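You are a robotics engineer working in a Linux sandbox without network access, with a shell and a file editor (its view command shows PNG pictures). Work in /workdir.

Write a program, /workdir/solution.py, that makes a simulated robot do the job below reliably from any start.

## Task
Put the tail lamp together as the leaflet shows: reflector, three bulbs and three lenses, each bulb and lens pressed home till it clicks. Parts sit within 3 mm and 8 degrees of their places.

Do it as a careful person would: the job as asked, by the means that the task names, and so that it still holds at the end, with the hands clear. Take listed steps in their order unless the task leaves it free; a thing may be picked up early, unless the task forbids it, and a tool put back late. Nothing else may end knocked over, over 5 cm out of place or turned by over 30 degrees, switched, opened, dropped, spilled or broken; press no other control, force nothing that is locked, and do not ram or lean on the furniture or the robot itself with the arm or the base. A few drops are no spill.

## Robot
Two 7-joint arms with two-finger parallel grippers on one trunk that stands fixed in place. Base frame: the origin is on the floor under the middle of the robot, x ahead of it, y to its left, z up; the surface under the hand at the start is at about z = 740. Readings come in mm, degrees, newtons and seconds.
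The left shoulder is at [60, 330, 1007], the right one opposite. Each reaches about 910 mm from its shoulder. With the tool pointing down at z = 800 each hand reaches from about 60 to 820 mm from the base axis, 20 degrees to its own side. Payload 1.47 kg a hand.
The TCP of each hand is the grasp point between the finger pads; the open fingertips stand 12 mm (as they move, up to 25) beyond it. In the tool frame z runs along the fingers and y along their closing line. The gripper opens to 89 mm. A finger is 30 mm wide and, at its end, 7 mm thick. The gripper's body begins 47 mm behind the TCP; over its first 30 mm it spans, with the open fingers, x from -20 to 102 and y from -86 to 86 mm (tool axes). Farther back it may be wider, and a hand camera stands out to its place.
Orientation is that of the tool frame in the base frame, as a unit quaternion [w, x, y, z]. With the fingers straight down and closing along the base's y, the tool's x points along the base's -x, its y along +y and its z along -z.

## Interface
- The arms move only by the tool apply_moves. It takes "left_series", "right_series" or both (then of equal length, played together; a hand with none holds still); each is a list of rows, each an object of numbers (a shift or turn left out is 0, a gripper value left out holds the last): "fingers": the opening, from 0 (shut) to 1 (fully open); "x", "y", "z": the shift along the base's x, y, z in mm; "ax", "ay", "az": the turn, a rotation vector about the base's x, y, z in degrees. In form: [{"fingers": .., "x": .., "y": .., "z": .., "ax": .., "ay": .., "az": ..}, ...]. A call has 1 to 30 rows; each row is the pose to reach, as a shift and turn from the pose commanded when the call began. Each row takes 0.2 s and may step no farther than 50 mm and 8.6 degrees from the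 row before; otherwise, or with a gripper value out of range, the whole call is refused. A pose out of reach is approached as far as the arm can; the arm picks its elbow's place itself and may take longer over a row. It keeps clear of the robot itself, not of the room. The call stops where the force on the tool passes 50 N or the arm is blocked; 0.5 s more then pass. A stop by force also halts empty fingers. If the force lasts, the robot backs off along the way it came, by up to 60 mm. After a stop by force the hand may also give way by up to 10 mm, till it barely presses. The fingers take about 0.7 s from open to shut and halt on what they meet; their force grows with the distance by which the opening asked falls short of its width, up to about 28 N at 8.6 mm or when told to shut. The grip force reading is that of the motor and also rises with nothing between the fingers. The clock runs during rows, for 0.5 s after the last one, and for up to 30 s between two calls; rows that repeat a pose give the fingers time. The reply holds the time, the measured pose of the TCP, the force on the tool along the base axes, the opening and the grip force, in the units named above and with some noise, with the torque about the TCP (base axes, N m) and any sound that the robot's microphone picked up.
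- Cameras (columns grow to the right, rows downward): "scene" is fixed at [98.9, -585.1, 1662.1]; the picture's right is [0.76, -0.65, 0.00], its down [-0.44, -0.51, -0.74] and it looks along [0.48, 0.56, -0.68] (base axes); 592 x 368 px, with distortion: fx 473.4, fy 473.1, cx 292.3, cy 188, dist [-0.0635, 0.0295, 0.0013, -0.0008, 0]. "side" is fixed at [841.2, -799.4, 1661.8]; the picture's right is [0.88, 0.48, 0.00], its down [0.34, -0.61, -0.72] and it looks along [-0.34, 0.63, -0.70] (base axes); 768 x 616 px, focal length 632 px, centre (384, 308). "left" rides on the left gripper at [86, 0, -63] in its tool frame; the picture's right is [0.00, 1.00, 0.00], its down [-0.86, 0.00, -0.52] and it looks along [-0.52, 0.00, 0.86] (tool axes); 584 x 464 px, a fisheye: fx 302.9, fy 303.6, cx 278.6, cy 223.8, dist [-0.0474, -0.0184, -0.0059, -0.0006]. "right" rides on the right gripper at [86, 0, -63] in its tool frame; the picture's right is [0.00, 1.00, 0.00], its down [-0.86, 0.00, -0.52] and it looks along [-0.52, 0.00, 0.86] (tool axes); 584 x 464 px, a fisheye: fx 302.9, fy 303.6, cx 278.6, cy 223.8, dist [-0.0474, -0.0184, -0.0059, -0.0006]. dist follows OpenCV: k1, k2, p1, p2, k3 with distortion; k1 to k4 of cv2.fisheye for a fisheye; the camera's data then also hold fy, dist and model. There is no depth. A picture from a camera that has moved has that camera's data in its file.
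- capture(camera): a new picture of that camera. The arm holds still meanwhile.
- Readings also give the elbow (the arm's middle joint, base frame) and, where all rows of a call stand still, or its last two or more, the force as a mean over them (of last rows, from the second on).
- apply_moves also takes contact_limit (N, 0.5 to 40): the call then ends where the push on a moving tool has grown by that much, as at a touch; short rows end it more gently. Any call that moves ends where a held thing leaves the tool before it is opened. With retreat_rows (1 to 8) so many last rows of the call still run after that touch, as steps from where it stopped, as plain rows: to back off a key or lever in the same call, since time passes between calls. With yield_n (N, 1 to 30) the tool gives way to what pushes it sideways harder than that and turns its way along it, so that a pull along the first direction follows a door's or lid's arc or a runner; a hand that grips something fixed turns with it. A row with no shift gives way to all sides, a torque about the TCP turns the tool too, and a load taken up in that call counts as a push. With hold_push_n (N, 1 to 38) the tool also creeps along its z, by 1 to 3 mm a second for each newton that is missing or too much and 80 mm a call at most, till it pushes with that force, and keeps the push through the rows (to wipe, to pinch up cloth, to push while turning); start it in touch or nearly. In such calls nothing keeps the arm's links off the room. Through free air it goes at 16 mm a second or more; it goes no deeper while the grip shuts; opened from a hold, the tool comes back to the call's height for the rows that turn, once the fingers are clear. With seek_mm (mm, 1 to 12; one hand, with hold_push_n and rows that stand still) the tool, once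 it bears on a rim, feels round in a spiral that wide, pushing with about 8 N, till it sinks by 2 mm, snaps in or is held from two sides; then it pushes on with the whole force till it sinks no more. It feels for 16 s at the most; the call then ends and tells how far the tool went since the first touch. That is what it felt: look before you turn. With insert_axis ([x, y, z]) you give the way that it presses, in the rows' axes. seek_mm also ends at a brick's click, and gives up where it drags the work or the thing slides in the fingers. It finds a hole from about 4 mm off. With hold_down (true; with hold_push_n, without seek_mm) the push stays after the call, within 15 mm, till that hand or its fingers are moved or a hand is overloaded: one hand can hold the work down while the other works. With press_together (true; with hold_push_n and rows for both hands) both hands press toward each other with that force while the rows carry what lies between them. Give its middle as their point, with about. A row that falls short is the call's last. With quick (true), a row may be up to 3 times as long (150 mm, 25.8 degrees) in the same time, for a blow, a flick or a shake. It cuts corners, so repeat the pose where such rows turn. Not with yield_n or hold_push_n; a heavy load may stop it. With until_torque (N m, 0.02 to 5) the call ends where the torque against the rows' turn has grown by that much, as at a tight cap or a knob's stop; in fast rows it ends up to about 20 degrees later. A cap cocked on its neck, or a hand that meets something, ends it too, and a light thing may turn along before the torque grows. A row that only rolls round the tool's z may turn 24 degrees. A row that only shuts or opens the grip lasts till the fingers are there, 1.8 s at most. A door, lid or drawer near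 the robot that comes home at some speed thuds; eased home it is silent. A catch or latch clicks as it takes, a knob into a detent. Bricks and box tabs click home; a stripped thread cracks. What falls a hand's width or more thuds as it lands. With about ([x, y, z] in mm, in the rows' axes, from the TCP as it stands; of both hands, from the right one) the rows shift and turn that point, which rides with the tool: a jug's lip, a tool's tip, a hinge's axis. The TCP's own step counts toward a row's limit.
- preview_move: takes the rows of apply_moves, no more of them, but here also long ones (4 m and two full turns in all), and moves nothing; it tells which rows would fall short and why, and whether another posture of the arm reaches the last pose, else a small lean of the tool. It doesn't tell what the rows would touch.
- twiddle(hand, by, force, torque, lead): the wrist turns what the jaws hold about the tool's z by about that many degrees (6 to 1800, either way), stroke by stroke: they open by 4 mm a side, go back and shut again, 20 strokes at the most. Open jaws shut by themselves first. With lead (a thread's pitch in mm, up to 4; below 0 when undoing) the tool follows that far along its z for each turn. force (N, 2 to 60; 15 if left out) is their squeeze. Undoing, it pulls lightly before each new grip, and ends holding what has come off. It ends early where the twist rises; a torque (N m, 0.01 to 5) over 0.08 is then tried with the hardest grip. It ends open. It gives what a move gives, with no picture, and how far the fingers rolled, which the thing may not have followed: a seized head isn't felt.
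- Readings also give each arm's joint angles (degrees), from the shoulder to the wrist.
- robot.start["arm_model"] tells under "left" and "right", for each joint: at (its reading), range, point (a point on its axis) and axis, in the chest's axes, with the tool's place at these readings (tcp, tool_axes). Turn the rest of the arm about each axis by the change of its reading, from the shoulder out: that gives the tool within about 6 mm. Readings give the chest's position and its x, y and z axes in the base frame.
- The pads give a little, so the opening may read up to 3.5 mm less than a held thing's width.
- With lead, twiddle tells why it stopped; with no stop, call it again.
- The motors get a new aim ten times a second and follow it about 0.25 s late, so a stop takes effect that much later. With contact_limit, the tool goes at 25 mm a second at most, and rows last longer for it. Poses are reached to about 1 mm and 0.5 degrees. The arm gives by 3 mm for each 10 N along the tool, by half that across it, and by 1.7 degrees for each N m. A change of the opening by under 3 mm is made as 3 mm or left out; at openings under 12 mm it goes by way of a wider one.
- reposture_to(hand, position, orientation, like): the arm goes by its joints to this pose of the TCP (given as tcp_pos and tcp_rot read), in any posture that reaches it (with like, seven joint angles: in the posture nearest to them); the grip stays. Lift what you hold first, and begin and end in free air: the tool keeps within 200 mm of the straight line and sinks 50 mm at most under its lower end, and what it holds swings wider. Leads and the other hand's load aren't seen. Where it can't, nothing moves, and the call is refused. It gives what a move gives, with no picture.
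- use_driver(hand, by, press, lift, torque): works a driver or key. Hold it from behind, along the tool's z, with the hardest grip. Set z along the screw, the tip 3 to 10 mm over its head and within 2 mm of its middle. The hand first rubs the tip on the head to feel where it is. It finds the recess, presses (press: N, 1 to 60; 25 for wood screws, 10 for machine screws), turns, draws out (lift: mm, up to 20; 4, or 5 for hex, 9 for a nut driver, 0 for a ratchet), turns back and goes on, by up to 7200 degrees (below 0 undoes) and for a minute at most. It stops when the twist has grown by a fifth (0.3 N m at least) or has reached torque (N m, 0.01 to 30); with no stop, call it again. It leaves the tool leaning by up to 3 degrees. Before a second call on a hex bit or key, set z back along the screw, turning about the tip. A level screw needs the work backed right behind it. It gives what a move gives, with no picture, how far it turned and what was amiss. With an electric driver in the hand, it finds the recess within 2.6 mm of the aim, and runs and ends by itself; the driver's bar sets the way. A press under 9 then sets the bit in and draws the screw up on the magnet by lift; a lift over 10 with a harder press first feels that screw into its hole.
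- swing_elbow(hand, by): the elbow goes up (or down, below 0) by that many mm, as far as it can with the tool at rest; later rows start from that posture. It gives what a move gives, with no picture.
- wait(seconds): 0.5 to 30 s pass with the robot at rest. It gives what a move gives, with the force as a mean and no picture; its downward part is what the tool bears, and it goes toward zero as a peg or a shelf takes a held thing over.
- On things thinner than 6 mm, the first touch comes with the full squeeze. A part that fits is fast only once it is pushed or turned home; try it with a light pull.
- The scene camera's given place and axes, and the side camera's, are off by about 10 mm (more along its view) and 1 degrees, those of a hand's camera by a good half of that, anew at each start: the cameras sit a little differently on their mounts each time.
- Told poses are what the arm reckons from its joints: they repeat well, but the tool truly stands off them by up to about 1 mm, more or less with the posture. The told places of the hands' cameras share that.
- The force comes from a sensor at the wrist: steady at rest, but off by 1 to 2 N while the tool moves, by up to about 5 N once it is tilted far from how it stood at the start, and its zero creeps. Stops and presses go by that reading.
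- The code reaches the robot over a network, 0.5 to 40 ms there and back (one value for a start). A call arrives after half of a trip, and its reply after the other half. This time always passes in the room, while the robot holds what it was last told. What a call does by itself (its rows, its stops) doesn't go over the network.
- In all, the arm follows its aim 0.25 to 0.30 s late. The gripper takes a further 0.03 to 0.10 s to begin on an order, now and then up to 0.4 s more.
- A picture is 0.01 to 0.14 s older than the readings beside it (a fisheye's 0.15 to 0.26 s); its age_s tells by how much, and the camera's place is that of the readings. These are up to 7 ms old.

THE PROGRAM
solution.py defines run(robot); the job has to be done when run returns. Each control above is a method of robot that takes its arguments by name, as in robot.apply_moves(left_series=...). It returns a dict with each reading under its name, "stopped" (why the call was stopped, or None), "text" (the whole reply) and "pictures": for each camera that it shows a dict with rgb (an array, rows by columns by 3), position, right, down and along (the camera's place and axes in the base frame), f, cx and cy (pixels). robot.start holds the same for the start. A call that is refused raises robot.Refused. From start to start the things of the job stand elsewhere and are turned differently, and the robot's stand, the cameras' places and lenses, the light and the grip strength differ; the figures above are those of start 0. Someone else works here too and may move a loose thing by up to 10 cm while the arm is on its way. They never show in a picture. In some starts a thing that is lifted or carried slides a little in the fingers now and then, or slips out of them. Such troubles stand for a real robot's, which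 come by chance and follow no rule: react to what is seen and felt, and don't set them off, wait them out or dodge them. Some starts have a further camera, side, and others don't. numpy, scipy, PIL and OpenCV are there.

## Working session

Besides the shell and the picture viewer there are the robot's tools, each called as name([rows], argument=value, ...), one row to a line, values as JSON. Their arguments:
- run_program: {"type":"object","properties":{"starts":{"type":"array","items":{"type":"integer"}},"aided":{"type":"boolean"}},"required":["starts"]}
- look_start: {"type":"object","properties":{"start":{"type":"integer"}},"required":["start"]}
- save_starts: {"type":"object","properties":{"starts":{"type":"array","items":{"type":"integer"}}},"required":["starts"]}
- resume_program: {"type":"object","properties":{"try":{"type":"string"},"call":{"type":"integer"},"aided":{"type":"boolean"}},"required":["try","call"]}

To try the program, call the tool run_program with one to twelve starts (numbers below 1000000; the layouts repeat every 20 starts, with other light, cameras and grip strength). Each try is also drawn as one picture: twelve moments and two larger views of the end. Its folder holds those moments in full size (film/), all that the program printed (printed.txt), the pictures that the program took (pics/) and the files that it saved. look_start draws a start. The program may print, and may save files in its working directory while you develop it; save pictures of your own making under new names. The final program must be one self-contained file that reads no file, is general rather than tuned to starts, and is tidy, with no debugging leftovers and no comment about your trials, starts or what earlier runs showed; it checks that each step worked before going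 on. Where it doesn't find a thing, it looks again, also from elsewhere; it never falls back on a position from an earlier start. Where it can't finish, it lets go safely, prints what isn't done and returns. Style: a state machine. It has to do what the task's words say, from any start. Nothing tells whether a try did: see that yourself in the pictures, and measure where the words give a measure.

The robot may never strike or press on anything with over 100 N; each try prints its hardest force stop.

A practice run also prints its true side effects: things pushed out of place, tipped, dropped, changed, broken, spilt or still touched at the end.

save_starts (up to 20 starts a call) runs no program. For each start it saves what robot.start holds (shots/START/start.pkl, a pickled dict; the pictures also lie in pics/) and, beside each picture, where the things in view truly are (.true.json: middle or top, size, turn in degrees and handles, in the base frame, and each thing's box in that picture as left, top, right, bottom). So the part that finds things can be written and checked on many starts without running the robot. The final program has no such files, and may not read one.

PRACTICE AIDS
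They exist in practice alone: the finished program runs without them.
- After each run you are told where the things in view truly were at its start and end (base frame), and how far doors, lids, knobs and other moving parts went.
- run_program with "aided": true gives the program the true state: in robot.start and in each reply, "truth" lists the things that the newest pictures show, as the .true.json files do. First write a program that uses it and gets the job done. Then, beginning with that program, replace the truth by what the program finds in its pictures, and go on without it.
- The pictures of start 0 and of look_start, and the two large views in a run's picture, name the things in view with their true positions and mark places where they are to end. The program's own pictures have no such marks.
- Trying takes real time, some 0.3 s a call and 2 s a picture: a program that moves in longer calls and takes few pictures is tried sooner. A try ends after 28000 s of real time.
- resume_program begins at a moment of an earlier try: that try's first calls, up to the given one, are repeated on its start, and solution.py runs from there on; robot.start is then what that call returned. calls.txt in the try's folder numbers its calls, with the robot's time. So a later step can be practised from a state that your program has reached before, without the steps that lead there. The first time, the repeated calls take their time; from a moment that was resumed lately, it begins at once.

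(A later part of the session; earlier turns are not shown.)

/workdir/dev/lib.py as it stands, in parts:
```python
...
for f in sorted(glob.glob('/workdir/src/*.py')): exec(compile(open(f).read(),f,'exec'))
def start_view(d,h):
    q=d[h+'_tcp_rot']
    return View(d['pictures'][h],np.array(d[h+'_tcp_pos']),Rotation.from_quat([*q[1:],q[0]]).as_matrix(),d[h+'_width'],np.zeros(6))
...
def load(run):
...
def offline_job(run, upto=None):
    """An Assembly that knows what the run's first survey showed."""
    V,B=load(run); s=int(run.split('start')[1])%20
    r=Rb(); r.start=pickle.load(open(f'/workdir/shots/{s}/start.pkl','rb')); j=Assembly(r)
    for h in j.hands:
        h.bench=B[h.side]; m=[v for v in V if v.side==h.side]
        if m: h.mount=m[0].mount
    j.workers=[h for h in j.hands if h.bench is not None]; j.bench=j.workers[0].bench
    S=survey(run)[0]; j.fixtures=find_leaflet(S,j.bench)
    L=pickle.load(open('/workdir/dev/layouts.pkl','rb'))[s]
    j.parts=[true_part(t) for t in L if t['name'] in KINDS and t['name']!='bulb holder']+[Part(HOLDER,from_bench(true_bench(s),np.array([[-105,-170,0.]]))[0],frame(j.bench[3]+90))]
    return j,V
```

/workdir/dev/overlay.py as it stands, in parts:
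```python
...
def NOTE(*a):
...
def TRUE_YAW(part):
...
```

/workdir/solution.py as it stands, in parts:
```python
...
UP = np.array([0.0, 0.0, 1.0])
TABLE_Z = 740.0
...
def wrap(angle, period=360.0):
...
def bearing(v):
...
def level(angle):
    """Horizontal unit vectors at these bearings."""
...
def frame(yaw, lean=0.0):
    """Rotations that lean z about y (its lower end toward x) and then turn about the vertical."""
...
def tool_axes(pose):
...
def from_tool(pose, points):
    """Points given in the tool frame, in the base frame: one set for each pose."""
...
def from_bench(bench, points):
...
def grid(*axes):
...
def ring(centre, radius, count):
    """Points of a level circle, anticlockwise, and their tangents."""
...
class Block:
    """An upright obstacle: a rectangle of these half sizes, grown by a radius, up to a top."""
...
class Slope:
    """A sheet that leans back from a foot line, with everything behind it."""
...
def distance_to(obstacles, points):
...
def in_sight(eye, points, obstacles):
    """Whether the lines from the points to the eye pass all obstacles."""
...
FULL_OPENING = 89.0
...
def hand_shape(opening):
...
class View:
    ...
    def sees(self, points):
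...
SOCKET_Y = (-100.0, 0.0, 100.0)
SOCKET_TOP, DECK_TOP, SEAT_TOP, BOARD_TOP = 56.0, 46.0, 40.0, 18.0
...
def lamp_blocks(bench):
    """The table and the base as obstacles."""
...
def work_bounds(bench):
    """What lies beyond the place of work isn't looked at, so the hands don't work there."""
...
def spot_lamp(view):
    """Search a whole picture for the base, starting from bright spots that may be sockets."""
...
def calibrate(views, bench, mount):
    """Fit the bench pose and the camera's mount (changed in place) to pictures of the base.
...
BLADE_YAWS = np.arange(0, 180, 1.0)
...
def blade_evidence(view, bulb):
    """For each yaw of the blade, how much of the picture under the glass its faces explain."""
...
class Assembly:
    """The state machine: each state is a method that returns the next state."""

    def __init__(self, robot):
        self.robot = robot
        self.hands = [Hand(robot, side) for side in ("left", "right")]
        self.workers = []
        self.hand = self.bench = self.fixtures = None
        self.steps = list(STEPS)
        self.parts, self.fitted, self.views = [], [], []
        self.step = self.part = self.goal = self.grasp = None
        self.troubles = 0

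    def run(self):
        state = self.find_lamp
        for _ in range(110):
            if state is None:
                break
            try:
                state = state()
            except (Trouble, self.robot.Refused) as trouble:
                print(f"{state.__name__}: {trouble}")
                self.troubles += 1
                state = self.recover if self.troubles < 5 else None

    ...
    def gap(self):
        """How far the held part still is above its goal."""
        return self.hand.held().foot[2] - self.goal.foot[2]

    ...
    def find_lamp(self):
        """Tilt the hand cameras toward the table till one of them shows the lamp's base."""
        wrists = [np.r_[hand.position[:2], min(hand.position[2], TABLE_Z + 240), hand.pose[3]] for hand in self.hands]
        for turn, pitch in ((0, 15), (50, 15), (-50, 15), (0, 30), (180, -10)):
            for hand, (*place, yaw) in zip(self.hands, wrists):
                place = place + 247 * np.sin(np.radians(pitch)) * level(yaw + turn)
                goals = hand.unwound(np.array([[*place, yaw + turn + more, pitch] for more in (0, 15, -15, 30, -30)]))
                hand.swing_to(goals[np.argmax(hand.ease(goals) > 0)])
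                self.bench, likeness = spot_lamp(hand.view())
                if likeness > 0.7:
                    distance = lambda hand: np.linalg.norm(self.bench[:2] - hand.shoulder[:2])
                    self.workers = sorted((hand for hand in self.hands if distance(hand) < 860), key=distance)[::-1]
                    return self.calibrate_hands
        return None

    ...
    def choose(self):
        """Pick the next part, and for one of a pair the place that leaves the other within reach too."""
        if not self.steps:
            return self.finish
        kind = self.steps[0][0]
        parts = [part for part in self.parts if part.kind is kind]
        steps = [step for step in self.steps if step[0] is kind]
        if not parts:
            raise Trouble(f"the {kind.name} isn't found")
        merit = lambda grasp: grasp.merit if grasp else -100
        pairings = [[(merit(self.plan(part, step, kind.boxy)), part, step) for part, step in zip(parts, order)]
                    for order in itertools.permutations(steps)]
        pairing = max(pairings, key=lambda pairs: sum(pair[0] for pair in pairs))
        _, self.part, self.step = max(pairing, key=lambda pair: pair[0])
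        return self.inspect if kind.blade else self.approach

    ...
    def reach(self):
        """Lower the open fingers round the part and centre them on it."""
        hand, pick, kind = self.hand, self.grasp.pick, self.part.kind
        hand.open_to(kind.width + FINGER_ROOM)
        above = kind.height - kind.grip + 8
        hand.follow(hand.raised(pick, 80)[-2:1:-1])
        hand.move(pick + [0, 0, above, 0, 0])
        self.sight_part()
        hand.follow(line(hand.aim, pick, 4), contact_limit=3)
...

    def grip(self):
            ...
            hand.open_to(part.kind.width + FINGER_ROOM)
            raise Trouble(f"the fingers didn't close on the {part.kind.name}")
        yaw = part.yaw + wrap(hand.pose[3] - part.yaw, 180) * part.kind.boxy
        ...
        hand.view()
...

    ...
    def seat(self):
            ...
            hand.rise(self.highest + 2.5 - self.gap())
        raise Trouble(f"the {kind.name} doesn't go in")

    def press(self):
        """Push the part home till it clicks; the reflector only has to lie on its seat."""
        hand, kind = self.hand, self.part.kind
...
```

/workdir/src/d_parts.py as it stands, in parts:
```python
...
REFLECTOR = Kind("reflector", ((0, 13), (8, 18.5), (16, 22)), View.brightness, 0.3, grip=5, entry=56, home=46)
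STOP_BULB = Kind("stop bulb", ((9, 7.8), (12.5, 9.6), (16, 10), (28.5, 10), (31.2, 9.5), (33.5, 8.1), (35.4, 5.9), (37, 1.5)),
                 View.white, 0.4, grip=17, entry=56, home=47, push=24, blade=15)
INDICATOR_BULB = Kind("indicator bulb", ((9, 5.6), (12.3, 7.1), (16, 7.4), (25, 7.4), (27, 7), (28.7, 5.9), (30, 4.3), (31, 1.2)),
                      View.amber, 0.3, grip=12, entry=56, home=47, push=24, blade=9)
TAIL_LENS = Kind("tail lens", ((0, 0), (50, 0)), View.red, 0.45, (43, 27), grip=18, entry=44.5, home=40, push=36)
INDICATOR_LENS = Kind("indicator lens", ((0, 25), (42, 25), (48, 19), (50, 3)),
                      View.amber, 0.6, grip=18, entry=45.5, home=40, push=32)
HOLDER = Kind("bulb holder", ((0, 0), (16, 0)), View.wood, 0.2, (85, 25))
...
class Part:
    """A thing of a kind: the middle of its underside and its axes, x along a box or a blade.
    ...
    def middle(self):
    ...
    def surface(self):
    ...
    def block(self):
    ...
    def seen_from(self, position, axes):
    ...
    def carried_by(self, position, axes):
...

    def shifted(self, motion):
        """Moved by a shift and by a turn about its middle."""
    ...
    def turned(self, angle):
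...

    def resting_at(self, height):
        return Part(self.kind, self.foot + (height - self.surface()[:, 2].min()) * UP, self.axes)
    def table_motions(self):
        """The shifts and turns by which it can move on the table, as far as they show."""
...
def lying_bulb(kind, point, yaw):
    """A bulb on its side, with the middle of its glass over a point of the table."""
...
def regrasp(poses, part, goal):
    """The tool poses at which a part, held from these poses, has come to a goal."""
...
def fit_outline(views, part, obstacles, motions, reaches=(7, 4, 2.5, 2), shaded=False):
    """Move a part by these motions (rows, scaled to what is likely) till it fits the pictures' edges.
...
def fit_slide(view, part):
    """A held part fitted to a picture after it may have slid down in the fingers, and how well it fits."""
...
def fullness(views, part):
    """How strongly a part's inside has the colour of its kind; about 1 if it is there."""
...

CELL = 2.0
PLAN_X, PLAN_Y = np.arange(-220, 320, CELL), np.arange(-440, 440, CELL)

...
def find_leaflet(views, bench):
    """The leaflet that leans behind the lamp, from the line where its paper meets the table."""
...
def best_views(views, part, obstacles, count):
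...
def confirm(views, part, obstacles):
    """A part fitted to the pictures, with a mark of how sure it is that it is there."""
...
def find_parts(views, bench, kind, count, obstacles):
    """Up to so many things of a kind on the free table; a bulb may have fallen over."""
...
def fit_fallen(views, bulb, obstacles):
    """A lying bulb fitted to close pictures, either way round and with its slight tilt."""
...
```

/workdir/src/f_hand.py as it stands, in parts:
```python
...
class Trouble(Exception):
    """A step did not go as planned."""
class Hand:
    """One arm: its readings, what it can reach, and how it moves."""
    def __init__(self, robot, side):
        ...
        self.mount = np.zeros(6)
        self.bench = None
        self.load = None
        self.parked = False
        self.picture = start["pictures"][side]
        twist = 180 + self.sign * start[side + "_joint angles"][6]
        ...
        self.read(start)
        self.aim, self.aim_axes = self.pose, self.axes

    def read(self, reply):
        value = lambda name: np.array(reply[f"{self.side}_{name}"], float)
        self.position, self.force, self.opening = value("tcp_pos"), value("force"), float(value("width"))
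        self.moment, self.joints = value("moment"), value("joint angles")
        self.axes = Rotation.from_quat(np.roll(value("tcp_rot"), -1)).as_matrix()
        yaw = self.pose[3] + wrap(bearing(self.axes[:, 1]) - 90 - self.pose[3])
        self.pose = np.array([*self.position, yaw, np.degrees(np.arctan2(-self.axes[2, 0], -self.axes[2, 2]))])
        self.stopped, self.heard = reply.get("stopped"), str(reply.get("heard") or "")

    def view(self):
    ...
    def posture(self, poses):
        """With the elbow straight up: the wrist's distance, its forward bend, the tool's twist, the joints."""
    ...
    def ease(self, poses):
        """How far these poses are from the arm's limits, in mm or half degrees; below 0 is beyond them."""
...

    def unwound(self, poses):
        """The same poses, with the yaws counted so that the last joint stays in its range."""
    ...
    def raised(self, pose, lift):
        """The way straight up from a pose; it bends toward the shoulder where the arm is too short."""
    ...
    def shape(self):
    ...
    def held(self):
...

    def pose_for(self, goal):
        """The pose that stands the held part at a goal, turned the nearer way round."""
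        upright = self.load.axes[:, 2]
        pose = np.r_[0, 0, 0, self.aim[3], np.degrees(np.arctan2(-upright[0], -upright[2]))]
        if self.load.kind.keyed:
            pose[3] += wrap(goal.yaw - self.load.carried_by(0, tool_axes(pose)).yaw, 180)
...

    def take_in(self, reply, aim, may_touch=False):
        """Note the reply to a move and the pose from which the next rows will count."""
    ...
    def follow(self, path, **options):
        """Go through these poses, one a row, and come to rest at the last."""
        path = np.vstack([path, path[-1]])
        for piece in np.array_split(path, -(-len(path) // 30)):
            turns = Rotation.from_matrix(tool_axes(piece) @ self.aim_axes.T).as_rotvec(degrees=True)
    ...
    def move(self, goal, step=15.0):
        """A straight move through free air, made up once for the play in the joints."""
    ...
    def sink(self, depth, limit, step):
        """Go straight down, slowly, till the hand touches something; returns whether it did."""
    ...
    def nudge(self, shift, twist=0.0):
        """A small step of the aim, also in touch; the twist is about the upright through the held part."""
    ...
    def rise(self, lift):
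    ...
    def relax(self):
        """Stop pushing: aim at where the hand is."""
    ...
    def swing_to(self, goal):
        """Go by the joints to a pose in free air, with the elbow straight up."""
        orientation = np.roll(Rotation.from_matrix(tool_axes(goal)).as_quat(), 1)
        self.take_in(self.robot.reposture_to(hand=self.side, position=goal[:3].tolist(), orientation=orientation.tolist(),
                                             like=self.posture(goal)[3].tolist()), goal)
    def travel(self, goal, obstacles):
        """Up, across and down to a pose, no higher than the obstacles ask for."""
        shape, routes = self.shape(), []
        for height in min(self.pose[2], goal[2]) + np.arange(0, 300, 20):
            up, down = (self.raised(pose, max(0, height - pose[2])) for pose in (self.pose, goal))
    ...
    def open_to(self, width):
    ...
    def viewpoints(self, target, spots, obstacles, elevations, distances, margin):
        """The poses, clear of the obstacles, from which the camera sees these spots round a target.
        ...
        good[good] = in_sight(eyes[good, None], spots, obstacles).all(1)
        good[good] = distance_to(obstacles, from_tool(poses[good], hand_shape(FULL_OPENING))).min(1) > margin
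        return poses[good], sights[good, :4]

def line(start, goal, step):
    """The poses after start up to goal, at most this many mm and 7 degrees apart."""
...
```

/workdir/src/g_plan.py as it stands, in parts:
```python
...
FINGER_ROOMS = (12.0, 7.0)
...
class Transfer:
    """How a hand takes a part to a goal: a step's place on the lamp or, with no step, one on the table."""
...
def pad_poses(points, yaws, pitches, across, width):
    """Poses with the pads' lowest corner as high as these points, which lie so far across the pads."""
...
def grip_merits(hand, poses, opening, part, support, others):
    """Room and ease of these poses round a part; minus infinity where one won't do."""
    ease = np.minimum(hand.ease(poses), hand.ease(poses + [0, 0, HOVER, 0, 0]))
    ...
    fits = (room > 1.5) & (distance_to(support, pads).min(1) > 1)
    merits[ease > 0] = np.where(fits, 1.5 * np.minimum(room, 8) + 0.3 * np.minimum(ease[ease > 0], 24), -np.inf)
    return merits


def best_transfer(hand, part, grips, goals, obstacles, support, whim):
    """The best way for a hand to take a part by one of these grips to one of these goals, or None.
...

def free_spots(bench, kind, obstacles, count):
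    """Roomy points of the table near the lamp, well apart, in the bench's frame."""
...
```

```bash
cd /workdir && python3 - <<'E'
p='src/g_plan.py'; s=open(p).read()
old=s[s.index('def best_transfer('):s.index('def free_spots(')]
new='''def best_transfer(hand, part, grips, goals, lamp, others):
    """The best way for a hand to take a part by one of these grips to one of these goals, or None.

    The lamp's obstacles begin with the table; the pads may come close to the rest only at a goal on the lamp.
    """
    on_table = lamp[:1], lamp[1:] + others
    at_goal = (lamp, others) if goals[0].foot[2] > TABLE_Z + BOARD_TOP else on_table
    best = None
    for room, grip in itertools.product(FINGER_ROOMS, grips):
        if best and best.merit > 4 and room < FINGER_ROOMS[0]:
            break
        opening, picks = grip.width + room, hand.unwound(grip.poses)
        costs = grip.costs + FINGER_ROOMS[0] - room
        at_pick = grip_merits(hand, picks, opening, part, *on_table)
        keep = np.argsort(costs - at_pick)[:np.isfinite(at_pick).sum()]
        if len(goals) > 4:
            keep = keep[np.unique(picks[keep, 4], return_index=True)[1]]
        for goal in goals if len(keep) else []:
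            places = hand.unwound(regrasp(picks[keep], part, goal))
            at_place = grip_merits(hand, places, opening, goal, *at_goal)
            merits = np.minimum(at_pick[keep], at_place) + 0.2 * (at_pick[keep] + at_place) - costs[keep]
            merits -= 0.004 * np.abs(picks[keep, 3] - places[:, 3])
            k = merits.argmax()
            if merits[k] > (best.merit if best else -np.inf):
                best = Transfer(hand, part, goal, picks[keep[k]], places[k], grip.width, opening, merits[k])
    return best


def merit_of(transfer):
    return transfer.merit if transfer else -100.0


'''
s=s.replace(old,new)
s=s.replace('''    merits[ease > 0] = np.where(fits, 1.5 * np.minimum(room, 8) + 0.3 * np.minimum(ease[ease > 0], 24), -np.inf)
    return merits
''','''    merits[ease > 0] = np.where(fits, 1.5 * np.minimum(room, 8) + 0.3 * np.minimum(ease[ease > 0], 24), -np.inf)
    return merits - hand.dislike(poses)
''')
s=s.replace("Room and ease of these poses round a part; minus infinity where one won't do.","Room and ease of these poses round a part; minus infinity where one won't do.")
open(p,'w').write(s)

p='src/f_hand.py'; s=open(p).read()
s=s.replace('''        self.bench = None
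        self.load = None
        self.parked = False
''','''        self.bench = self.load = None
        self.bounds, self.mishaps = [], []
        self.parked = False
        self.clicks = 0
''')
s=s.replace('''        self.aim, self.aim_axes = self.pose, self.axes

    def read''','''        self.wish, self.aim, self.aim_axes = self.pose, self.pose, self.axes

    def read''')
s=s.replace('''        self.moment, self.joints = value("moment"), value("joint angles")
''','''        self.joints = value("joint angles")
''')
s=s.replace('''        self.stopped, self.heard = reply.get("stopped"), str(reply.get("heard") or "")
''','''        self.stopped = reply.get("stopped")
        self.clicks += "snap" in str(reply.get("heard"))
''')
s=s.replace('''    def unwound(self, poses):''','''    def dislike(self, poses):
        """How much these poses are like ones at which something has gone wrong."""
        cost = np.zeros(len(poses))
        for pose in self.mishaps:
            cost += 8 * np.exp(-((poses - pose) ** 2 @ [1 / 40 ** 2, 1 / 40 ** 2, 0, 1 / 25 ** 2, 1 / 12 ** 2]))
        return cost

    def resting_place(self, bench):
        """Where the hand waits: drawn back and to its own side."""
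        away = bearing(bench[:3] - self.shoulder) + (22 if self.sign > 0 else -45)
        twist = 35 if self.posture(self.pose)[2] < 180 else 325
        return np.r_[(self.shoulder + 340 * level(away))[:2], bench[2] + 210, away + twist, 0]

    def unwound(self, poses):''')
old=s[s.index('    def pose_for('):s.index('    def take_in(')]
s=s.replace(old,'''    def pose_for(self, goal):
        """The pose that brings the held part to a goal."""
        return regrasp(self.aim, self.load.carried_by(self.aim[:3], tool_axes(self.aim)), goal)

''')
s=s.replace('''        path = np.vstack([path, path[-1]])
''','''        path, self.wish = np.vstack([path, path[-1]]), path[-1]
''')
s=s.replace('''        """Go by the joints to a pose in free air, with the elbow straight up."""
''','''        """Go by the joints to a pose in free air, with the elbow straight up."""
        self.wish = goal
''')
s=s.replace('''        shape, routes = self.shape(), []
''','''        shape, routes, self.wish = self.shape(), [], goal
        obstacles = obstacles + [Block(goal, TABLE_Z + 35, (3000, 3000))]
''')
s=s.replace('''        good[good] = distance_to(obstacles, from_tool(poses[good], hand_shape(FULL_OPENING))).min(1) > margin
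''','''        good[good] = distance_to(obstacles + self.bounds, from_tool(poses[good], hand_shape(FULL_OPENING))).min(1) > margin
''')
open(p,'w').write(s)
E
cat > src/h_job.py <<'E'
# ---------------------------------------------------------------- the job

STEPS = ((REFLECTOR, 0), (STOP_BULB, 0), (INDICATOR_BULB, 100), (INDICATOR_BULB, -100),
         (TAIL_LENS, 0), (INDICATOR_LENS, 100), (INDICATOR_LENS, -100))
OFFSETS = ((0, 0), (1.5, 0), (-1.5, 0), (0, 1.5), (0, -1.5), (3, 0), (-3, 0))
SURVEY_SHIFTS = ((0, 0, 0), (0, 0, 0), (70, -90, 50), (-80, 90, -50), (80, 70, -25), (-70, -70, 25))
MOST_SETBACKS = 14


class Assembly:
    """The state machine: each state is a method that returns the next state.

    find_lamp, calibrate_hands and survey learn where things are. Each part then goes through choose,
    inspect (bulbs only), decide, approach, reach, grip, carry, seat, press, release and check. A part that
    can't go straight to the lamp, a fallen bulb or a thing in the way is taken to a free spot first, with
    set_down instead of seat and press. Any trouble leads to recover.
    """

    def __init__(self, robot):
        self.robot = robot
        self.hands = [Hand(robot, side) for side in ("left", "right")]
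        self.workers = []
        self.hand = self.bench = self.fixtures = None
        self.steps = list(STEPS)
        self.parts, self.fitted, self.views = [], [], []
        self.step = self.part = self.transfer = None
        self.zero = np.zeros(3)
        self.setbacks = 0

    def run(self):
        state = self.find_lamp
        while state is not None:
            state = self.advance(state)
        for kind, _ in self.steps:
            print(f"Not done: the {kind.name} isn't fitted.")

    def advance(self, state):
        try:
            return state()
        except (Trouble, self.robot.Refused) as trouble:
            print(f"{state.__name__}: {trouble}")
            self.setbacks += 1
            if self.setbacks <= MOST_SETBACKS + 2:
                return self.recover
            return None if state == self.let_go else self.let_go

    # ---- what is known

    def lamp(self):
        return lamp_blocks(self.bench) + [part.block() for part in self.fitted]

    def surroundings(self, *without):
        """The leaflet and the loose things; till they are known, all the room that they may take."""
        if self.fixtures is None:
            sheet = Slope(from_bench(self.bench, np.array([[120, 0, 0]]))[0], self.bench[3], 600)
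            return [sheet, Block(self.bench[:3], self.bench[2] + SOCKET_TOP - 1, (600, 600))]
        return self.fixtures + [part.block() for part in self.parts if part not in without]

    def obstacles(self, *without):
        return self.lamp() + self.surroundings(*without)

    def gap(self):
        """How far the held part still is above its goal."""
        return self.hand.held().foot[2] - self.transfer.goal.foot[2]

    # ---- plans

    def way_to(self, part, goals, *without):
        """The best transfer of a part to one of these goals, given in the bench's frame, or None."""
        grips = upright_grips if not part.lying else lifting_grips if goals[0].lying else righting_grips
        ways = [best_transfer(hand, part, grips(part), [goal.on(hand.bench) for goal in goals],
                              self.lamp(), self.surroundings(part, *without)) for hand in self.workers]
        return max(ways, key=merit_of)

    def way_home(self, part, step, keyed, *without):
        kind, y = step
        home = Part(kind, np.array([0, y, kind.home]), frame(90))
        way = None if part.lying else self.way_to(part, home.all_round(180 if keyed else 15), *without)
        return way and replace(way, step=step)

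    def way_by_table(self, part, lying, step, *without):
        """A transfer to a free spot, standing or lying, from which the part can go on toward a step's place."""
        kind, ways = part.kind, [(-np.inf, None)]
        for spot in free_spots(self.bench, kind, self.obstacles(part), 5):
            standing = Part(kind, spot, frame(0)).all_round(30)
            goals = lying_bulb(kind, spot, 0).all_round(30) if lying else standing
            if not self.way_to(part, goals, *without):
                continue
            if lying:
                onward = [merit_of(self.way_to(goal.on(self.bench), standing, part)) for goal in goals]
            elif kind.keyed and not part.lying:
                onward = 2 * [merit_of(self.way_home(goal.on(self.bench), step, True, part)) for goal in goals[:6]]
            else:
                onward = 12 * [merit_of(self.way_home(goals[0].on(self.bench), step, False, part))]
            way = self.way_to(part, [goal for goal, merit in zip(goals, onward) if merit > max(onward) - 3], *without)
            if way:
                ways.append((min(way.merit, max(onward)) + 0.1 * way.merit, way))
            if ways[-1][0] > 8:
                break
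        return max(ways, key=lambda entry: entry[0])[1]

    def way_on(self, part, *without):
        """The next transfer of the chosen part: home if that can be done, or else by way of the table."""
        return (self.way_home(part, self.step, part.kind.keyed, *without)
                or self.way_by_table(part, False, self.step, *without)
                or part.lying and self.way_by_table(part, True, self.step, *without))

    def way_to_make_room(self):
        """A transfer of the nearest loose thing without which the chosen part can be taken."""
        loose = [part for part in self.parts if part is not self.part and part.kind is not HOLDER]
        for other in sorted(loose, key=lambda part: part.block().distance(self.part.middle)):
            step = next(step for step in self.steps if step[0] is other.kind)
            way = self.way_on(self.part, other) and self.way_by_table(other, other.lying, step)
            if way:
                return way
        return None

    # ---- moves that several states share

    def park(self, hand):
        if not hand.parked:
            hand.travel(hand.resting_place(self.bench), self.obstacles())
            hand.parked = True

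    def use(self, hand):
        for other in self.hands:
            if other is not hand:
                self.hand = other
                self.park(other)
        self.hand = hand

    def nearest_hand(self, point):
        return min(self.workers, key=lambda hand: np.linalg.norm(point - hand.shoulder))

    def look_round(self, target, spots, wishes):
        """Pictures of some spots, each from as near as may be to a wished bearing, elevation, distance, yaw and pitch."""
        hand, obstacles, views = self.hand, self.obstacles(), []
        for wish in wishes[::1 if hand.posture(hand.pose)[2] < 180 else -1]:
            poses, sights = hand.viewpoints(target, spots, obstacles, (45, 55, 65, 75, 85), (wish[2], wish[2] + 40), 30)
            off = np.c_[sights, poses[:, 4]] - wish
            off[:, 0] = wrap(off[:, 0] - bearing(target - hand.shoulder))
            if len(poses):
                hand.travel(poses[np.argmin(off ** 2 @ [0.3, 1, 0.2, 0.3, 1] + 100 * hand.dislike(poses))], obstacles)
                views.append(hand.view())
        return views

    def sight(self, part):
        """A new picture and a part fitted to it; neither that part nor a lens near it may have been moved."""
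        view = self.hand.view()
        for lens in self.parts:
            if lens.kind in (TAIL_LENS, INDICATOR_LENS) and is_missing(view, lens, self.obstacles(lens)):
                raise Trouble(f"the {lens.kind.name} is no longer where it was")
        guess = part.resting_at(self.hand.bench[2])
        seen, share = fit_outline([view], guess, self.obstacles(part), guess.table_motions() / 10, shaded=True)
        NOTE('sight', part.kind.name, seen.foot - part.foot, wrap(seen.yaw - part.yaw), share)
        if share < 0.3:
            raise Trouble(f"the {part.kind.name} is no longer where it was")
        return view, seen

    def aim_grasp(self):
        """Let the grasp follow what a new picture shows."""
        transfer, part = self.transfer, self.transfer.part
        _, seen = self.sight(part)
        transfer.pick = regrasp(transfer.pick, part, seen)
        part.foot, part.axes = seen.foot, seen.axes

    def touch_down(self, offset, rim):
        """Lower the held part, beside its goal by an offset, onto a rim so high above it; returns whether it touched."""
        hand = self.hand
        place = hand.pose_for(self.transfer.goal.shifted(np.r_[frame(self.bench[3]) @ [*offset, 0], 0, 0, 0]))
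        hand.move(place + [0, 0, max(self.gap(), rim + 2.5), 0, 0])
        self.zero = hand.force
        touched = self.gap() > rim + 8 and hand.sink(self.gap() - rim - 4, 3, 4) or hand.sink(self.gap() + 3, 2.5, 1.5)
        NOTE('touch', offset, self.gap(), hand.held().foot - self.transfer.goal.foot)
        return touched

    def lean(self, force):
        """Push down step by step, giving way sideways, up to a force or a click."""
        hand = self.hand
        inward = -level(bearing(hand.position - hand.shoulder))
        for _ in range(20):
            felt = hand.force - self.zero
            if hand.clicks or felt[2] > force - 1:
                break
            depth = np.clip(0.7 * (force - felt[2]), 1, 2.5)
            hand.nudge(0.25 * felt * [1, 1, 0] + depth * (0.2 * inward * (felt[2] > 1) - UP))

    # ---- the states: learning where things are

    def find_lamp(self):
        """Tilt the hand cameras toward the table till one of them shows the lamp's base."""
        wrists = [np.r_[hand.position[:2], min(hand.position[2], TABLE_Z + 240), hand.pose[3]] for hand in self.hands]
        for turn, pitch in ((0, 15), (50, 15), (-50, 15), (0, 30), (180, -10)):
            for hand, (*place, yaw) in zip(self.hands, wrists):
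                place = place + 247 * np.sin(np.radians(pitch)) * level(yaw + turn)
                goals = hand.unwound(np.array([[*place, yaw + turn + more, pitch] for more in (0, 15, -15, 30, -30)]))
                try:
                    hand.swing_to(goals[np.argmax(hand.ease(goals) > 0)])
                except self.robot.Refused:
                    continue
                bench, likeness = spot_lamp(hand.view())
                if likeness > 0.7:
                    self.bench = bench
                    return self.calibrate_hands
        print("The lamp's base isn't found.")
        return None

    def calibrate_hands(self):
        """Each hand within reach looks at the base from all round, to learn where it is and how the camera sits."""
        wishes = [(24, 55, 250, 0, 20), (60, 55, 220, 24, 0), (130, 75, 220, -24, -10), (180, 85, 220, 0, -30),
                  (230, 75, 220, 24, -10), (300, 55, 220, -24, 0)]
        for hand, other in zip(self.hands, self.hands[::-1]):
            hand.bounds = work_bounds(self.bench) + [Block(other.resting_place(self.bench), 2000, radius=60)]
        distance = lambda hand: np.linalg.norm(self.bench[:2] - hand.shoulder[:2])
        workers = sorted((hand for hand in self.hands if distance(hand) < 860), key=distance)[::-1]
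        for hand in workers:
            if hand.bench is not None:
                continue
            self.use(hand)
            sockets = from_bench(self.bench, grid([0], SOCKET_Y, [SOCKET_TOP]))
            views = self.look_round(sockets[1], sockets, wishes)
            bench, share = calibrate(views, self.bench, hand.mount)
            NOTE('calibrated', bench, hand.mount, share)
            if share < 0.5:
                hand.mount[:] = 0
                raise Trouble(f"the {hand.side} camera's pictures don't fit the lamp's base")
            self.bench = hand.bench = bench
            for view in views:
                view.bench = bench
            self.views += views
        self.workers = workers
        return self.survey if workers else None

    def survey(self):
        """Look over the table round the lamp, each time from other places, and find what is there."""
        *shift, turn = SURVEY_SHIFTS[self.setbacks % len(SURVEY_SHIFTS)]
        wishes = [(280 + turn, 65, 260, 0, 0), (180 + turn, 85, 280, 0, -20), (40 + turn, 65, 260, 0, 10)]
        views, self.views = self.views, []
        for y in (250, -250) if views else (250, 0, -250):
            target = from_bench(self.bench, np.array([[shift[0] - 10, shift[1] + y, 0]]))[0]
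            self.use(self.nearest_hand(target))
            views += self.look_round(target, target + grid([-70, 70], [-70, 70], [SOCKET_TOP + 40 * (y == 0)]), wishes)
        self.fixtures, self.parts = self.fixtures or find_leaflet(views, self.bench), []
        for kind in (TAIL_LENS, INDICATOR_LENS, HOLDER, REFLECTOR, STOP_BULB, INDICATOR_BULB):
            count = sum(step[0] is kind for step in self.steps) + (kind is HOLDER)
            if count:
                self.parts += find_parts(views, self.bench, kind, count, self.obstacles())
        NOTE('survey', *[(p.kind.name, p.middle.round(), round(p.yaw), p.lying) for p in self.parts])
        return self.choose

    # ---- the states: one part after another

    def choose(self):
        """Pick the next part, and for one of a pair the place that leaves the other within reach too."""
        if not self.steps or self.setbacks > MOST_SETBACKS:
            return self.finish
        kind = self.steps[0][0]
        parts = [part for part in self.parts if part.kind is kind]
        steps = [step for step in self.steps if step[0] is kind]
        if not parts:
            raise Trouble(f"the {kind.name} isn't found")
        pairings = [[(merit_of(self.way_home(part, step, kind.boxy)), part, step) for part, step in zip(parts, order)]
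                    for order in itertools.permutations(steps)]
        pairing = max(pairings, key=lambda pairs: sum(pair[0] for pair in pairs))
        _, self.part, self.step = max(pairing, key=lambda pair: pair[0])
        return self.inspect if kind.blade else self.decide

    def inspect(self):
        """Look at a bulb from low down on several sides, to see how its blade is turned or how it lies."""
        bulb = self.part
        hand, others = self.nearest_hand(bulb.foot), self.obstacles(bulb)
        self.use(hand)
        if bulb.lying:
            target, elevations = bulb.middle, (27, 34, 44, 54, 64)
            spots = bulb.place(grid([bulb.kind.radius / 2], [0], [0, 0.5 * bulb.kind.height, bulb.kind.height]))
        else:
            target, elevations = bulb.foot + 4 * UP, (14, 20, 27, 34)
            spots = ring(bulb.foot + 1.5 * UP, bulb.kind.blade / 2 + 2, 4)[0]
        poses, sights = hand.viewpoints(target, spots, others, elevations, (110, 140, 175, 220), 10)
        costs = np.abs(np.c_[sights[:, 1:], poses[:, 4]]) @ [0.1, 0.02, 0.01, 0.01] + hand.dislike(poses)
        costs[bulb.block().distance(from_tool(poses, hand_shape(FULL_OPENING))).min(1) < 15] = np.inf
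        chosen = []
        while len(chosen) < 4 and np.isfinite(costs).any():
            chosen.append(costs.argmin())
            apart = sights[:, 0] - sights[chosen[-1], 0]
            costs += 3 * np.exp(-(wrap(apart, 180) / 30) ** 2)
            costs[np.abs(wrap(apart)) < 20] = np.inf
        views = []
        for pose in sorted(poses[chosen], key=lambda pose: abs(pose[3] - hand.pose[3])):
            hand.travel(pose, self.obstacles())
            views.append(self.sight(bulb)[0])
        seen = bulb.resting_at(hand.bench[2])
        if bulb.lying:
            seen = fit_fallen(views, seen, others)
        else:
            seen = fit_outline(views, seen, others, seen.table_motions(), shaded=True)[0]
            seen.axes = frame(BLADE_YAWS[np.argmax(sum(blade_evidence(view, seen) for view in views))])
            NOTE('blade', seen.yaw, TRUE_YAW(seen))
        bulb.foot, bulb.axes = seen.foot, seen.axes
        return self.decide

    def decide(self):
        """Settle what is moved next, by which hand and where to."""
        self.transfer = self.way_on(self.part) or self.way_to_make_room()
        if not self.transfer:
            raise Trouble(f"no hand can bring the {self.part.kind.name} to its place")
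        NOTE('plan', self.transfer.part.kind.name, self.transfer.hand.side, self.transfer.pick, self.transfer.place, self.transfer.opening, self.transfer.merit, self.transfer.step is not None)
        self.setbacks += self.transfer.step is None
        return self.approach

    def approach(self):
        """Come above the part and see that it is still there."""
        hand = self.transfer.hand
        self.use(hand)
        hand.travel(hand.raised(self.transfer.pick, 80)[-1], self.obstacles())
        self.aim_grasp()
        return self.reach

    def reach(self):
        """Lower the open fingers round the part and centre them on it."""
        hand, transfer = self.hand, self.transfer
        hand.open_to(transfer.opening)
        above = transfer.part.block().top + 8 - from_tool(transfer.pick, hand_shape(hand.opening))[:, 2].min()
        hand.follow(hand.raised(transfer.pick, 80)[-2:1:-1])
        hand.move(transfer.pick + [0, 0, above, 0, 0])
        self.aim_grasp()
        hand.follow(line(hand.aim, transfer.pick, 4), contact_limit=3)
        if hand.stopped:
            if hand.position[2] > transfer.pick[2] + 3:
                raise Trouble(f"the fingers met something at the {transfer.part.kind.name}")
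            hand.nudge(UP)
        self.aim_grasp()
        miss = (transfer.pick[:3] - hand.position) * [1, 1, 0]
        if abs(miss @ hand.axes[:, 1]) > 0.7:
            hand.nudge(0.7 * miss)
        return self.grip

    def grip(self):
        """Shut the fingers and check by their opening that they hold the part."""
        hand, transfer, part = self.hand, self.transfer, self.transfer.part
        hand.open_to(0)
        if not part.kind.width - 3 < hand.opening < transfer.width + 3:
            hand.open_to(transfer.opening)
            raise Trouble(f"the fingers didn't close on the {part.kind.name}")
        hand.load = part.turned(wrap(hand.pose[3] - part.yaw, 180) * part.kind.boxy).seen_from(hand.position, hand.axes)
        hand.load.foot[1] -= hand.load.middle[1]
        hand.clicks = 0
        self.parts.remove(part)
        return self.carry

    def carry(self):
        """Bring the part above its goal, clear of what it has to pass over."""
        hand, goal = self.hand, self.transfer.goal
        top = max(block.top for block in self.lamp() if block.distance(goal.foot - 40 * UP) < 0)
        lift = max(top + 14 - goal.foot[2], 22)
        hand.travel(hand.raised(self.transfer.place, lift)[-1], self.obstacles())
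        hand.move(hand.raised(hand.pose_for(goal), lift)[-1])
        return self.seat if self.transfer.step else self.set_down

    def set_down(self):
        """Lower the part till the table bears it."""
        if not self.touch_down((0, 0), 0) and not self.hand.sink(4, 2.5, 1.5):
            raise Trouble(f"the {self.transfer.part.kind.name} doesn't come to rest on the table")
        self.hand.relax()
        return self.release

    def seat(self):
        """See whether the part has slid, and lower it into its guide; where it catches, feel round for the way in."""
        hand, kind = self.hand, self.transfer.part.kind
        seen, share = fit_slide(hand.view(), hand.held())
        NOTE('slide', seen.foot - hand.held().foot, share)
        if share > 0.35 and seen.foot[2] < hand.held().foot[2] - 2:
            hand.load = seen.seen_from(hand.position, hand.axes)
        depth = rim = kind.entry - kind.home
        inside = lambda: hand.clicks or self.gap() < rim - 0.5 * depth
        for offset in OFFSETS:
            self.touch_down(offset, rim)
            if not inside():
                self.lean(5)
                NOTE('leaned', self.gap())
            rim = max(rim, self.gap())
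            for twist in [2] * 4 + [-2] * 8 if kind.blade and (offset == (0, 0) or self.gap() < rim - 0.6) else []:
                if not inside():
                    hand.nudge(np.zeros(3), twist)
                    NOTE('twist', twist, self.gap())
            if inside():
                return self.press
            hand.relax()
            hand.rise(rim + 2.5 - self.gap())
        raise Trouble(f"the {kind.name} doesn't go in")

    def press(self):
        """Push the part home till it clicks; the reflector only has to lie on its seat."""
        hand, kind = self.hand, self.transfer.part.kind
        self.lean(kind.push or 4)
        NOTE('pressed', kind.name, hand.clicks, hand.force - self.zero, self.gap(), hand.held().foot - self.transfer.goal.foot)
        hand.relax()
        if not hand.clicks and self.gap() > 2.5:
            raise Trouble(f"the {kind.name} doesn't go home")
        return self.release

    def release(self):
        """Let go and draw the fingers up and away."""
        hand, transfer = self.hand, self.transfer
        hand.load = None
        hand.open_to(transfer.opening)
        hand.rise(70)
        return self.tamp if transfer.step and transfer.part.kind.push and not hand.clicks else self.check

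    def tamp(self):
        """Press a part that hasn't clicked on its top, with the shut fingers."""
        hand, goal = self.hand, self.transfer.goal
        yaw, pitch = hand.aim[3:4], hand.aim[4:5]
        top = pad_poses(goal.foot + goal.kind.height * UP, yaw, pitch, np.clip(pitch, -12, 12), 0)[0]
        hand.open_to(0)
        hand.move(top + [0, 0, 12, 0, 0])
        self.zero = hand.force
        hand.sink(16, 2.5, 1.5)
        self.lean(goal.kind.push + 4)
        gap = hand.position[2] - top[2]
        NOTE('tamped', hand.clicks, gap, hand.force - self.zero)
        hand.relax()
        hand.rise(50)
        if not hand.clicks and gap > 0.6:
            print(f"Not done: the {goal.kind.name} is in its place but doesn't click.")
            return self.finish
        return self.check

    def check(self):
        """See that the part has stayed where it was put, if need be from a second place."""
        hand, goal, step = self.hand, self.transfer.goal, self.transfer.step
        hand.open_to(FULL_OPENING)
        ground = lamp_blocks(self.bench)[:2]
        seen, mark = confirm([hand.view()], goal, ground)
        if mark < 0.4:
            seen, mark = confirm(self.look_round(goal.middle, goal.surface()[::16], [(40, 65, 220, 0, 10)]), goal, ground)
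        NOTE('check', seen.foot - goal.foot, mark)
        if mark < 0.4 and not hand.clicks:
            raise Trouble(f"the {goal.kind.name} hasn't stayed where it was put")
        if step:
            self.fitted.append(goal)
            self.steps.remove(step)
            self.setbacks = 0
        else:
            self.parts.append(seen)
        return self.choose

    # ---- the states: troubles and the end

    def recover(self):
        """Get the hand clear; then put back what it holds, or else look at the table anew."""
        hand = self.hand
        if hand is None:
            return self.find_lamp
        hand.mishaps.append(hand.wish)
        hand.rise(max(self.bench[2] + 130 - hand.position[2], 10))
        if hand.load is not None:
            transfer = self.transfer
            self.transfer = replace(transfer, goal=transfer.part, place=transfer.pick, step=None)
            return self.carry
        hand.open_to(FULL_OPENING)
        if not self.steps or self.setbacks > MOST_SETBACKS:
            return self.finish
        return self.survey if self.workers else self.calibrate_hands

    def let_go(self):
        """The last resort: lower what is held onto whatever is under it, and leave it there."""
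        hand = self.hand
        if hand is not None and hand.load is not None:
            hand.sink(hand.held().foot[2] - self.bench[2] + 5, 2.5, 4)
            hand.load = None
            hand.open_to(self.transfer.opening)
            hand.rise(70)
        return None

    def finish(self):
        """Draw the hands back from the work."""
        for self.hand in self.workers:
            self.park(self.hand)
        return None


def run(robot):
    Assembly(robot).run()
E
python3 - <<'E'
p='/workdir/src/d_parts.py'; s=open(p).read()
s=s.replace('''    def shifted(self, motion):''','''    def on(self, bench):
        """A part given in the bench's frame, in the base frame."""
        return self.carried_by(bench[:3], frame(bench[3]))

    def shifted(self, motion):''')
s=s.replace('''    def resting_at(self, height):''','''    def all_round(self, step):
        return [self.turned(angle) for angle in range(0, 360, step)]

    def resting_at(self, height):''')
s=s.replace('''CELL = 2.0
PLAN_X''','''def is_missing(view, part, obstacles):
    """Whether a picture shows the whole place of a part from close by, but not its colour."""
    points = part.surface()[::5]
    shown = view.sees(points) & in_sight(view.eye, points + 2 * UP, obstacles)
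    return np.linalg.norm(part.middle - view.eye) < 300 and shown.mean() > 0.7 and fullness([view], part) < 0.2


CELL = 2.0
PLAN_X''')
open(p,'w').write(s)
E
cat > dev/build.sh <<'E'
#!/bin/bash
# build.sh [overlay files...]   (with none: the clean final file)
cd /workdir
python3 - "$@" <<'P'
import glob,sys
parts=[open(f).read().strip('\n') for f in sorted(glob.glob('src/*.py'))]
s='\n\n\n'.join(parts)+'\n'
if not sys.argv[1:]: s=''.join(l for l in s.splitlines(True) if not l.lstrip().startswith('NOTE'))
for f in sys.argv[1:]: s+=open(f).read()
compile(s,'solution.py','exec')
open('solution.py','w').write(s); print(len(s.split('\n')),'lines')
P
E
python3 - <<'E'
p='/workdir/dev/lib.py'; s=open(p).read()
s=s.replace("def start_view(d,h):","FOUND=[]\ndef NOTE(*a): print('  #',*a)\ndef NOTE_FOUND(f): FOUND.append(f)\ndef start_view(d,h):")
s=s.replace("    j.workers=[h for h in j.hands if h.bench is not None]; j.bench=j.workers[0].bench\n","    j.workers=[h for h in j.hands if h.bench is not None]; j.bench=j.workers[0].bench\n    for h,o in zip(j.hands,j.hands[::-1]): h.bounds=work_bounds(j.bench)+[Block(o.resting_place(j.bench),2000,radius=60)]\n")
open(p,'w').write(s)
E
cat > dev/t27.py <<'E'
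from lib import *
# lying-bulb detection on re-surveys; missing-lens false alarms
for run in ('013_start5','013_start9'):
    V,B=load(run); b=B['left']
    for S in (V[26:35],V[35:44]):
        obs=lamp_blocks(b)+find_leaflet(S,b); t0=time.time()
        for k,n in((TAIL_LENS,1),(INDICATOR_LENS,2),(HOLDER,1),(STOP_BULB,1),(INDICATOR_BULB,2)):
            P=find_parts(S,b,k,n,obs); obs+=[p.block() for p in P]
            if k.blade:
                print(run,k.name,[(p.middle.round(),round(p.yaw),p.lying) for p in P])
                print('    ',[(p.middle[:2].round().astype(int).tolist(),round(p.yaw),int(p.lying),round(m,2)) for p,m in sorted(FOUND[-1],key=lambda e:-e[1])[:8]])
            if k is STOP_BULB and P and P[0].lying: fit_fallen(best_views(S+[V[25]],P[0],obs[:-1],6),P[0],obs[:-1])
        print(time.time()-t0)
E
python3 dev/t27.py
```

```text
013_start5 stop bulb [(array([573.,  74., 750.]), 53, np.True_)]
     [([573, 74], 53, 1, np.float64(0.81)), ([568, 69], -127, 1, np.float64(0.79)), ([573, 74], 54, 1, np.float64(0.79)), ([568, 69], -126, 1, np.float64(0.79)), ([893, 260], 78, 1, np.float64(0.61)), ([894, 261], 70, 1, np.float64(0.61)), ([576, 69], 9, 1, np.float64(0.6)), ([891, 251], -96, 1, np.float64(0.58))]
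  # fallen (array([572.7,  74.1, 750.1]), 53, np.float64(87.8), np.float64(0.92)) (array([568.6,  68.5, 750.2]), -126, np.float64(91.5), np.float64(0.92))
013_start5 indicator bulb [(array([797., -90., 755.]), 0, np.False_), (array([ 740., -216.,  755.]), 0, np.False_)]
     [([797, -90], 0, 0, np.float64(0.94)), ([740, -216], 0, 0, np.float64(0.94)), ([621, 64], -123, 1, np.float64(0.6)), ([746, -225], -62, 1, np.float64(0.49)), ([746, -225], -59, 1, np.float64(0.48)), ([743, -219], -238, 1, np.float64(0.44)), ([743, -218], -241, 1, np.float64(0.44)), ([740, -225], -106, 1, np.float64(0.35))]
16.740070819854736
013_start5 stop bulb [(array([573.,  75., 750.]), 54, np.True_)]
     [([573, 75], 54, 1, np.float64(0.82)), ([569, 69], -125, 1, np.float64(0.81)), ([573, 75], 55, 1, np.float64(0.8)), ([569, 69], -126, 1, np.float64(0.8)), ([892, 253], -104, 1, np.float64(0.71)), ([576, 70], 11, 1, np.float64(0.68)), ([893, 260], 76, 1, np.float64(0.67)), ([892, 253], -102, 1, np.float64(0.66))]
  # fallen (array([572.8,  74.3, 750. ]), 54, np.float64(88.2), np.float64(0.92)) (array([568.8,  68.8, 750. ]), -126, np.float64(90.9), np.float64(0.93))
013_start5 indicator bulb [(array([797., -90., 755.]), 0, np.False_), (array([ 740., -216.,  755.]), 0, np.False_)]
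     [([797, -90], 0, 0, np.float64(0.95)), ([740, -216], 0, 0, np.float64(0.91)), ([627, 66], 7, 1, np.float64(0.51)), ([619, 66], -167, 1, np.float64(0.48)), ([626, 56], -105, 1, np.float64(0.48)), ([743, -219], -240, 1, np.float64(0.44)), ([746, -225], -63, 1, np.float64(0.44)), ([746, -225], -61, 1, np.float64(0.44))]
16.68015217781067
013_start9 stop bulb [(array([613., 240., 749.]), -247, np.True_)]
     [([613, 240], -247, 1, np.float64(0.89)), ([616, 234], -67, 1, np.float64(0.88)), ([616, 234], -67, 1, np.float64(0.88)), ([614, 239], -248, 1, np.float64(0.87)), ([612, 233], -94, 1, np.float64(0.59)), ([612, 239], 80, 1, np.float64(0.58)), ([615, 235], 17, 1, np.float64(0.46)), ([616, 238], 0, 0, np.float64(0.46))]
  # fallen (array([613.5, 239.4, 749.2]), -248, np.float64(89.7), np.float64(0.91)) (array([615.9, 233.6, 749.3]), -67, np.float64(91.2), np.float64(0.94))
013_start9 indicator bulb [(array([568.,  91., 755.]), 0, np.False_), (array([ 653., -117.,  755.]), 0, np.False_)]
     [([568, 91], 0, 0, np.float64(0.99)), ([653, -117], 0, 0, np.float64(0.94)), ([574, 212], 81, 1, np.float64(0.58)), ([651, -129], -115, 1, np.float64(0.39)), ([651, -129], -113, 1, np.float64(0.39)), ([654, -121], 66, 1, np.float64(0.36)), ([650, -116], -234, 1, np.float64(0.35)), ([653, -122], 70, 1, np.float64(0.35))]
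15.356165170669556
013_start9 stop bulb [(array([616., 234., 749.]), -68, np.True_)]
     [([616, 234], -68, 1, np.float64(0.9)), ([616, 234], -67, 1, np.float64(0.9)), ([613, 240], -247, 1, np.float64(0.89)), ([613, 240], -248, 1, np.float64(0.88)), ([616, 234], -65, 1, np.float64(0.78)), ([609, 237], -214, 1, np.float64(0.61)), ([617, 237], 0, 0, np.float64(0.52)), ([608, 233], -154, 1, np.float64(0.45))]
  # fallen (array([615.7, 233.6, 749.3]), -67, np.float64(91.0), np.float64(0.94)) (array([613.2, 239.5, 749.2]), -248, np.float64(89.9), np.float64(0.93))
013_start9 indicator bulb [(array([567.,  91., 755.]), 0, np.False_), (array([ 652., -117.,  755.]), 0, np.False_)]
     [([567, 91], 0, 0, np.float64(0.98)), ([652, -117], 0, 0, np.float64(0.96)), ([650, -129], -114, 1, np.float64(0.37)), ([650, -130], -110, 1, np.float64(0.37)), ([653, -122], 72, 1, np.float64(0.36)), ([654, -121], 66, 1, np.float64(0.34)), ([565, 203], -100, 1, np.float64(0.32)), ([650, -116], -231, 1, np.float64(0.32))]
15.948283195495605
```

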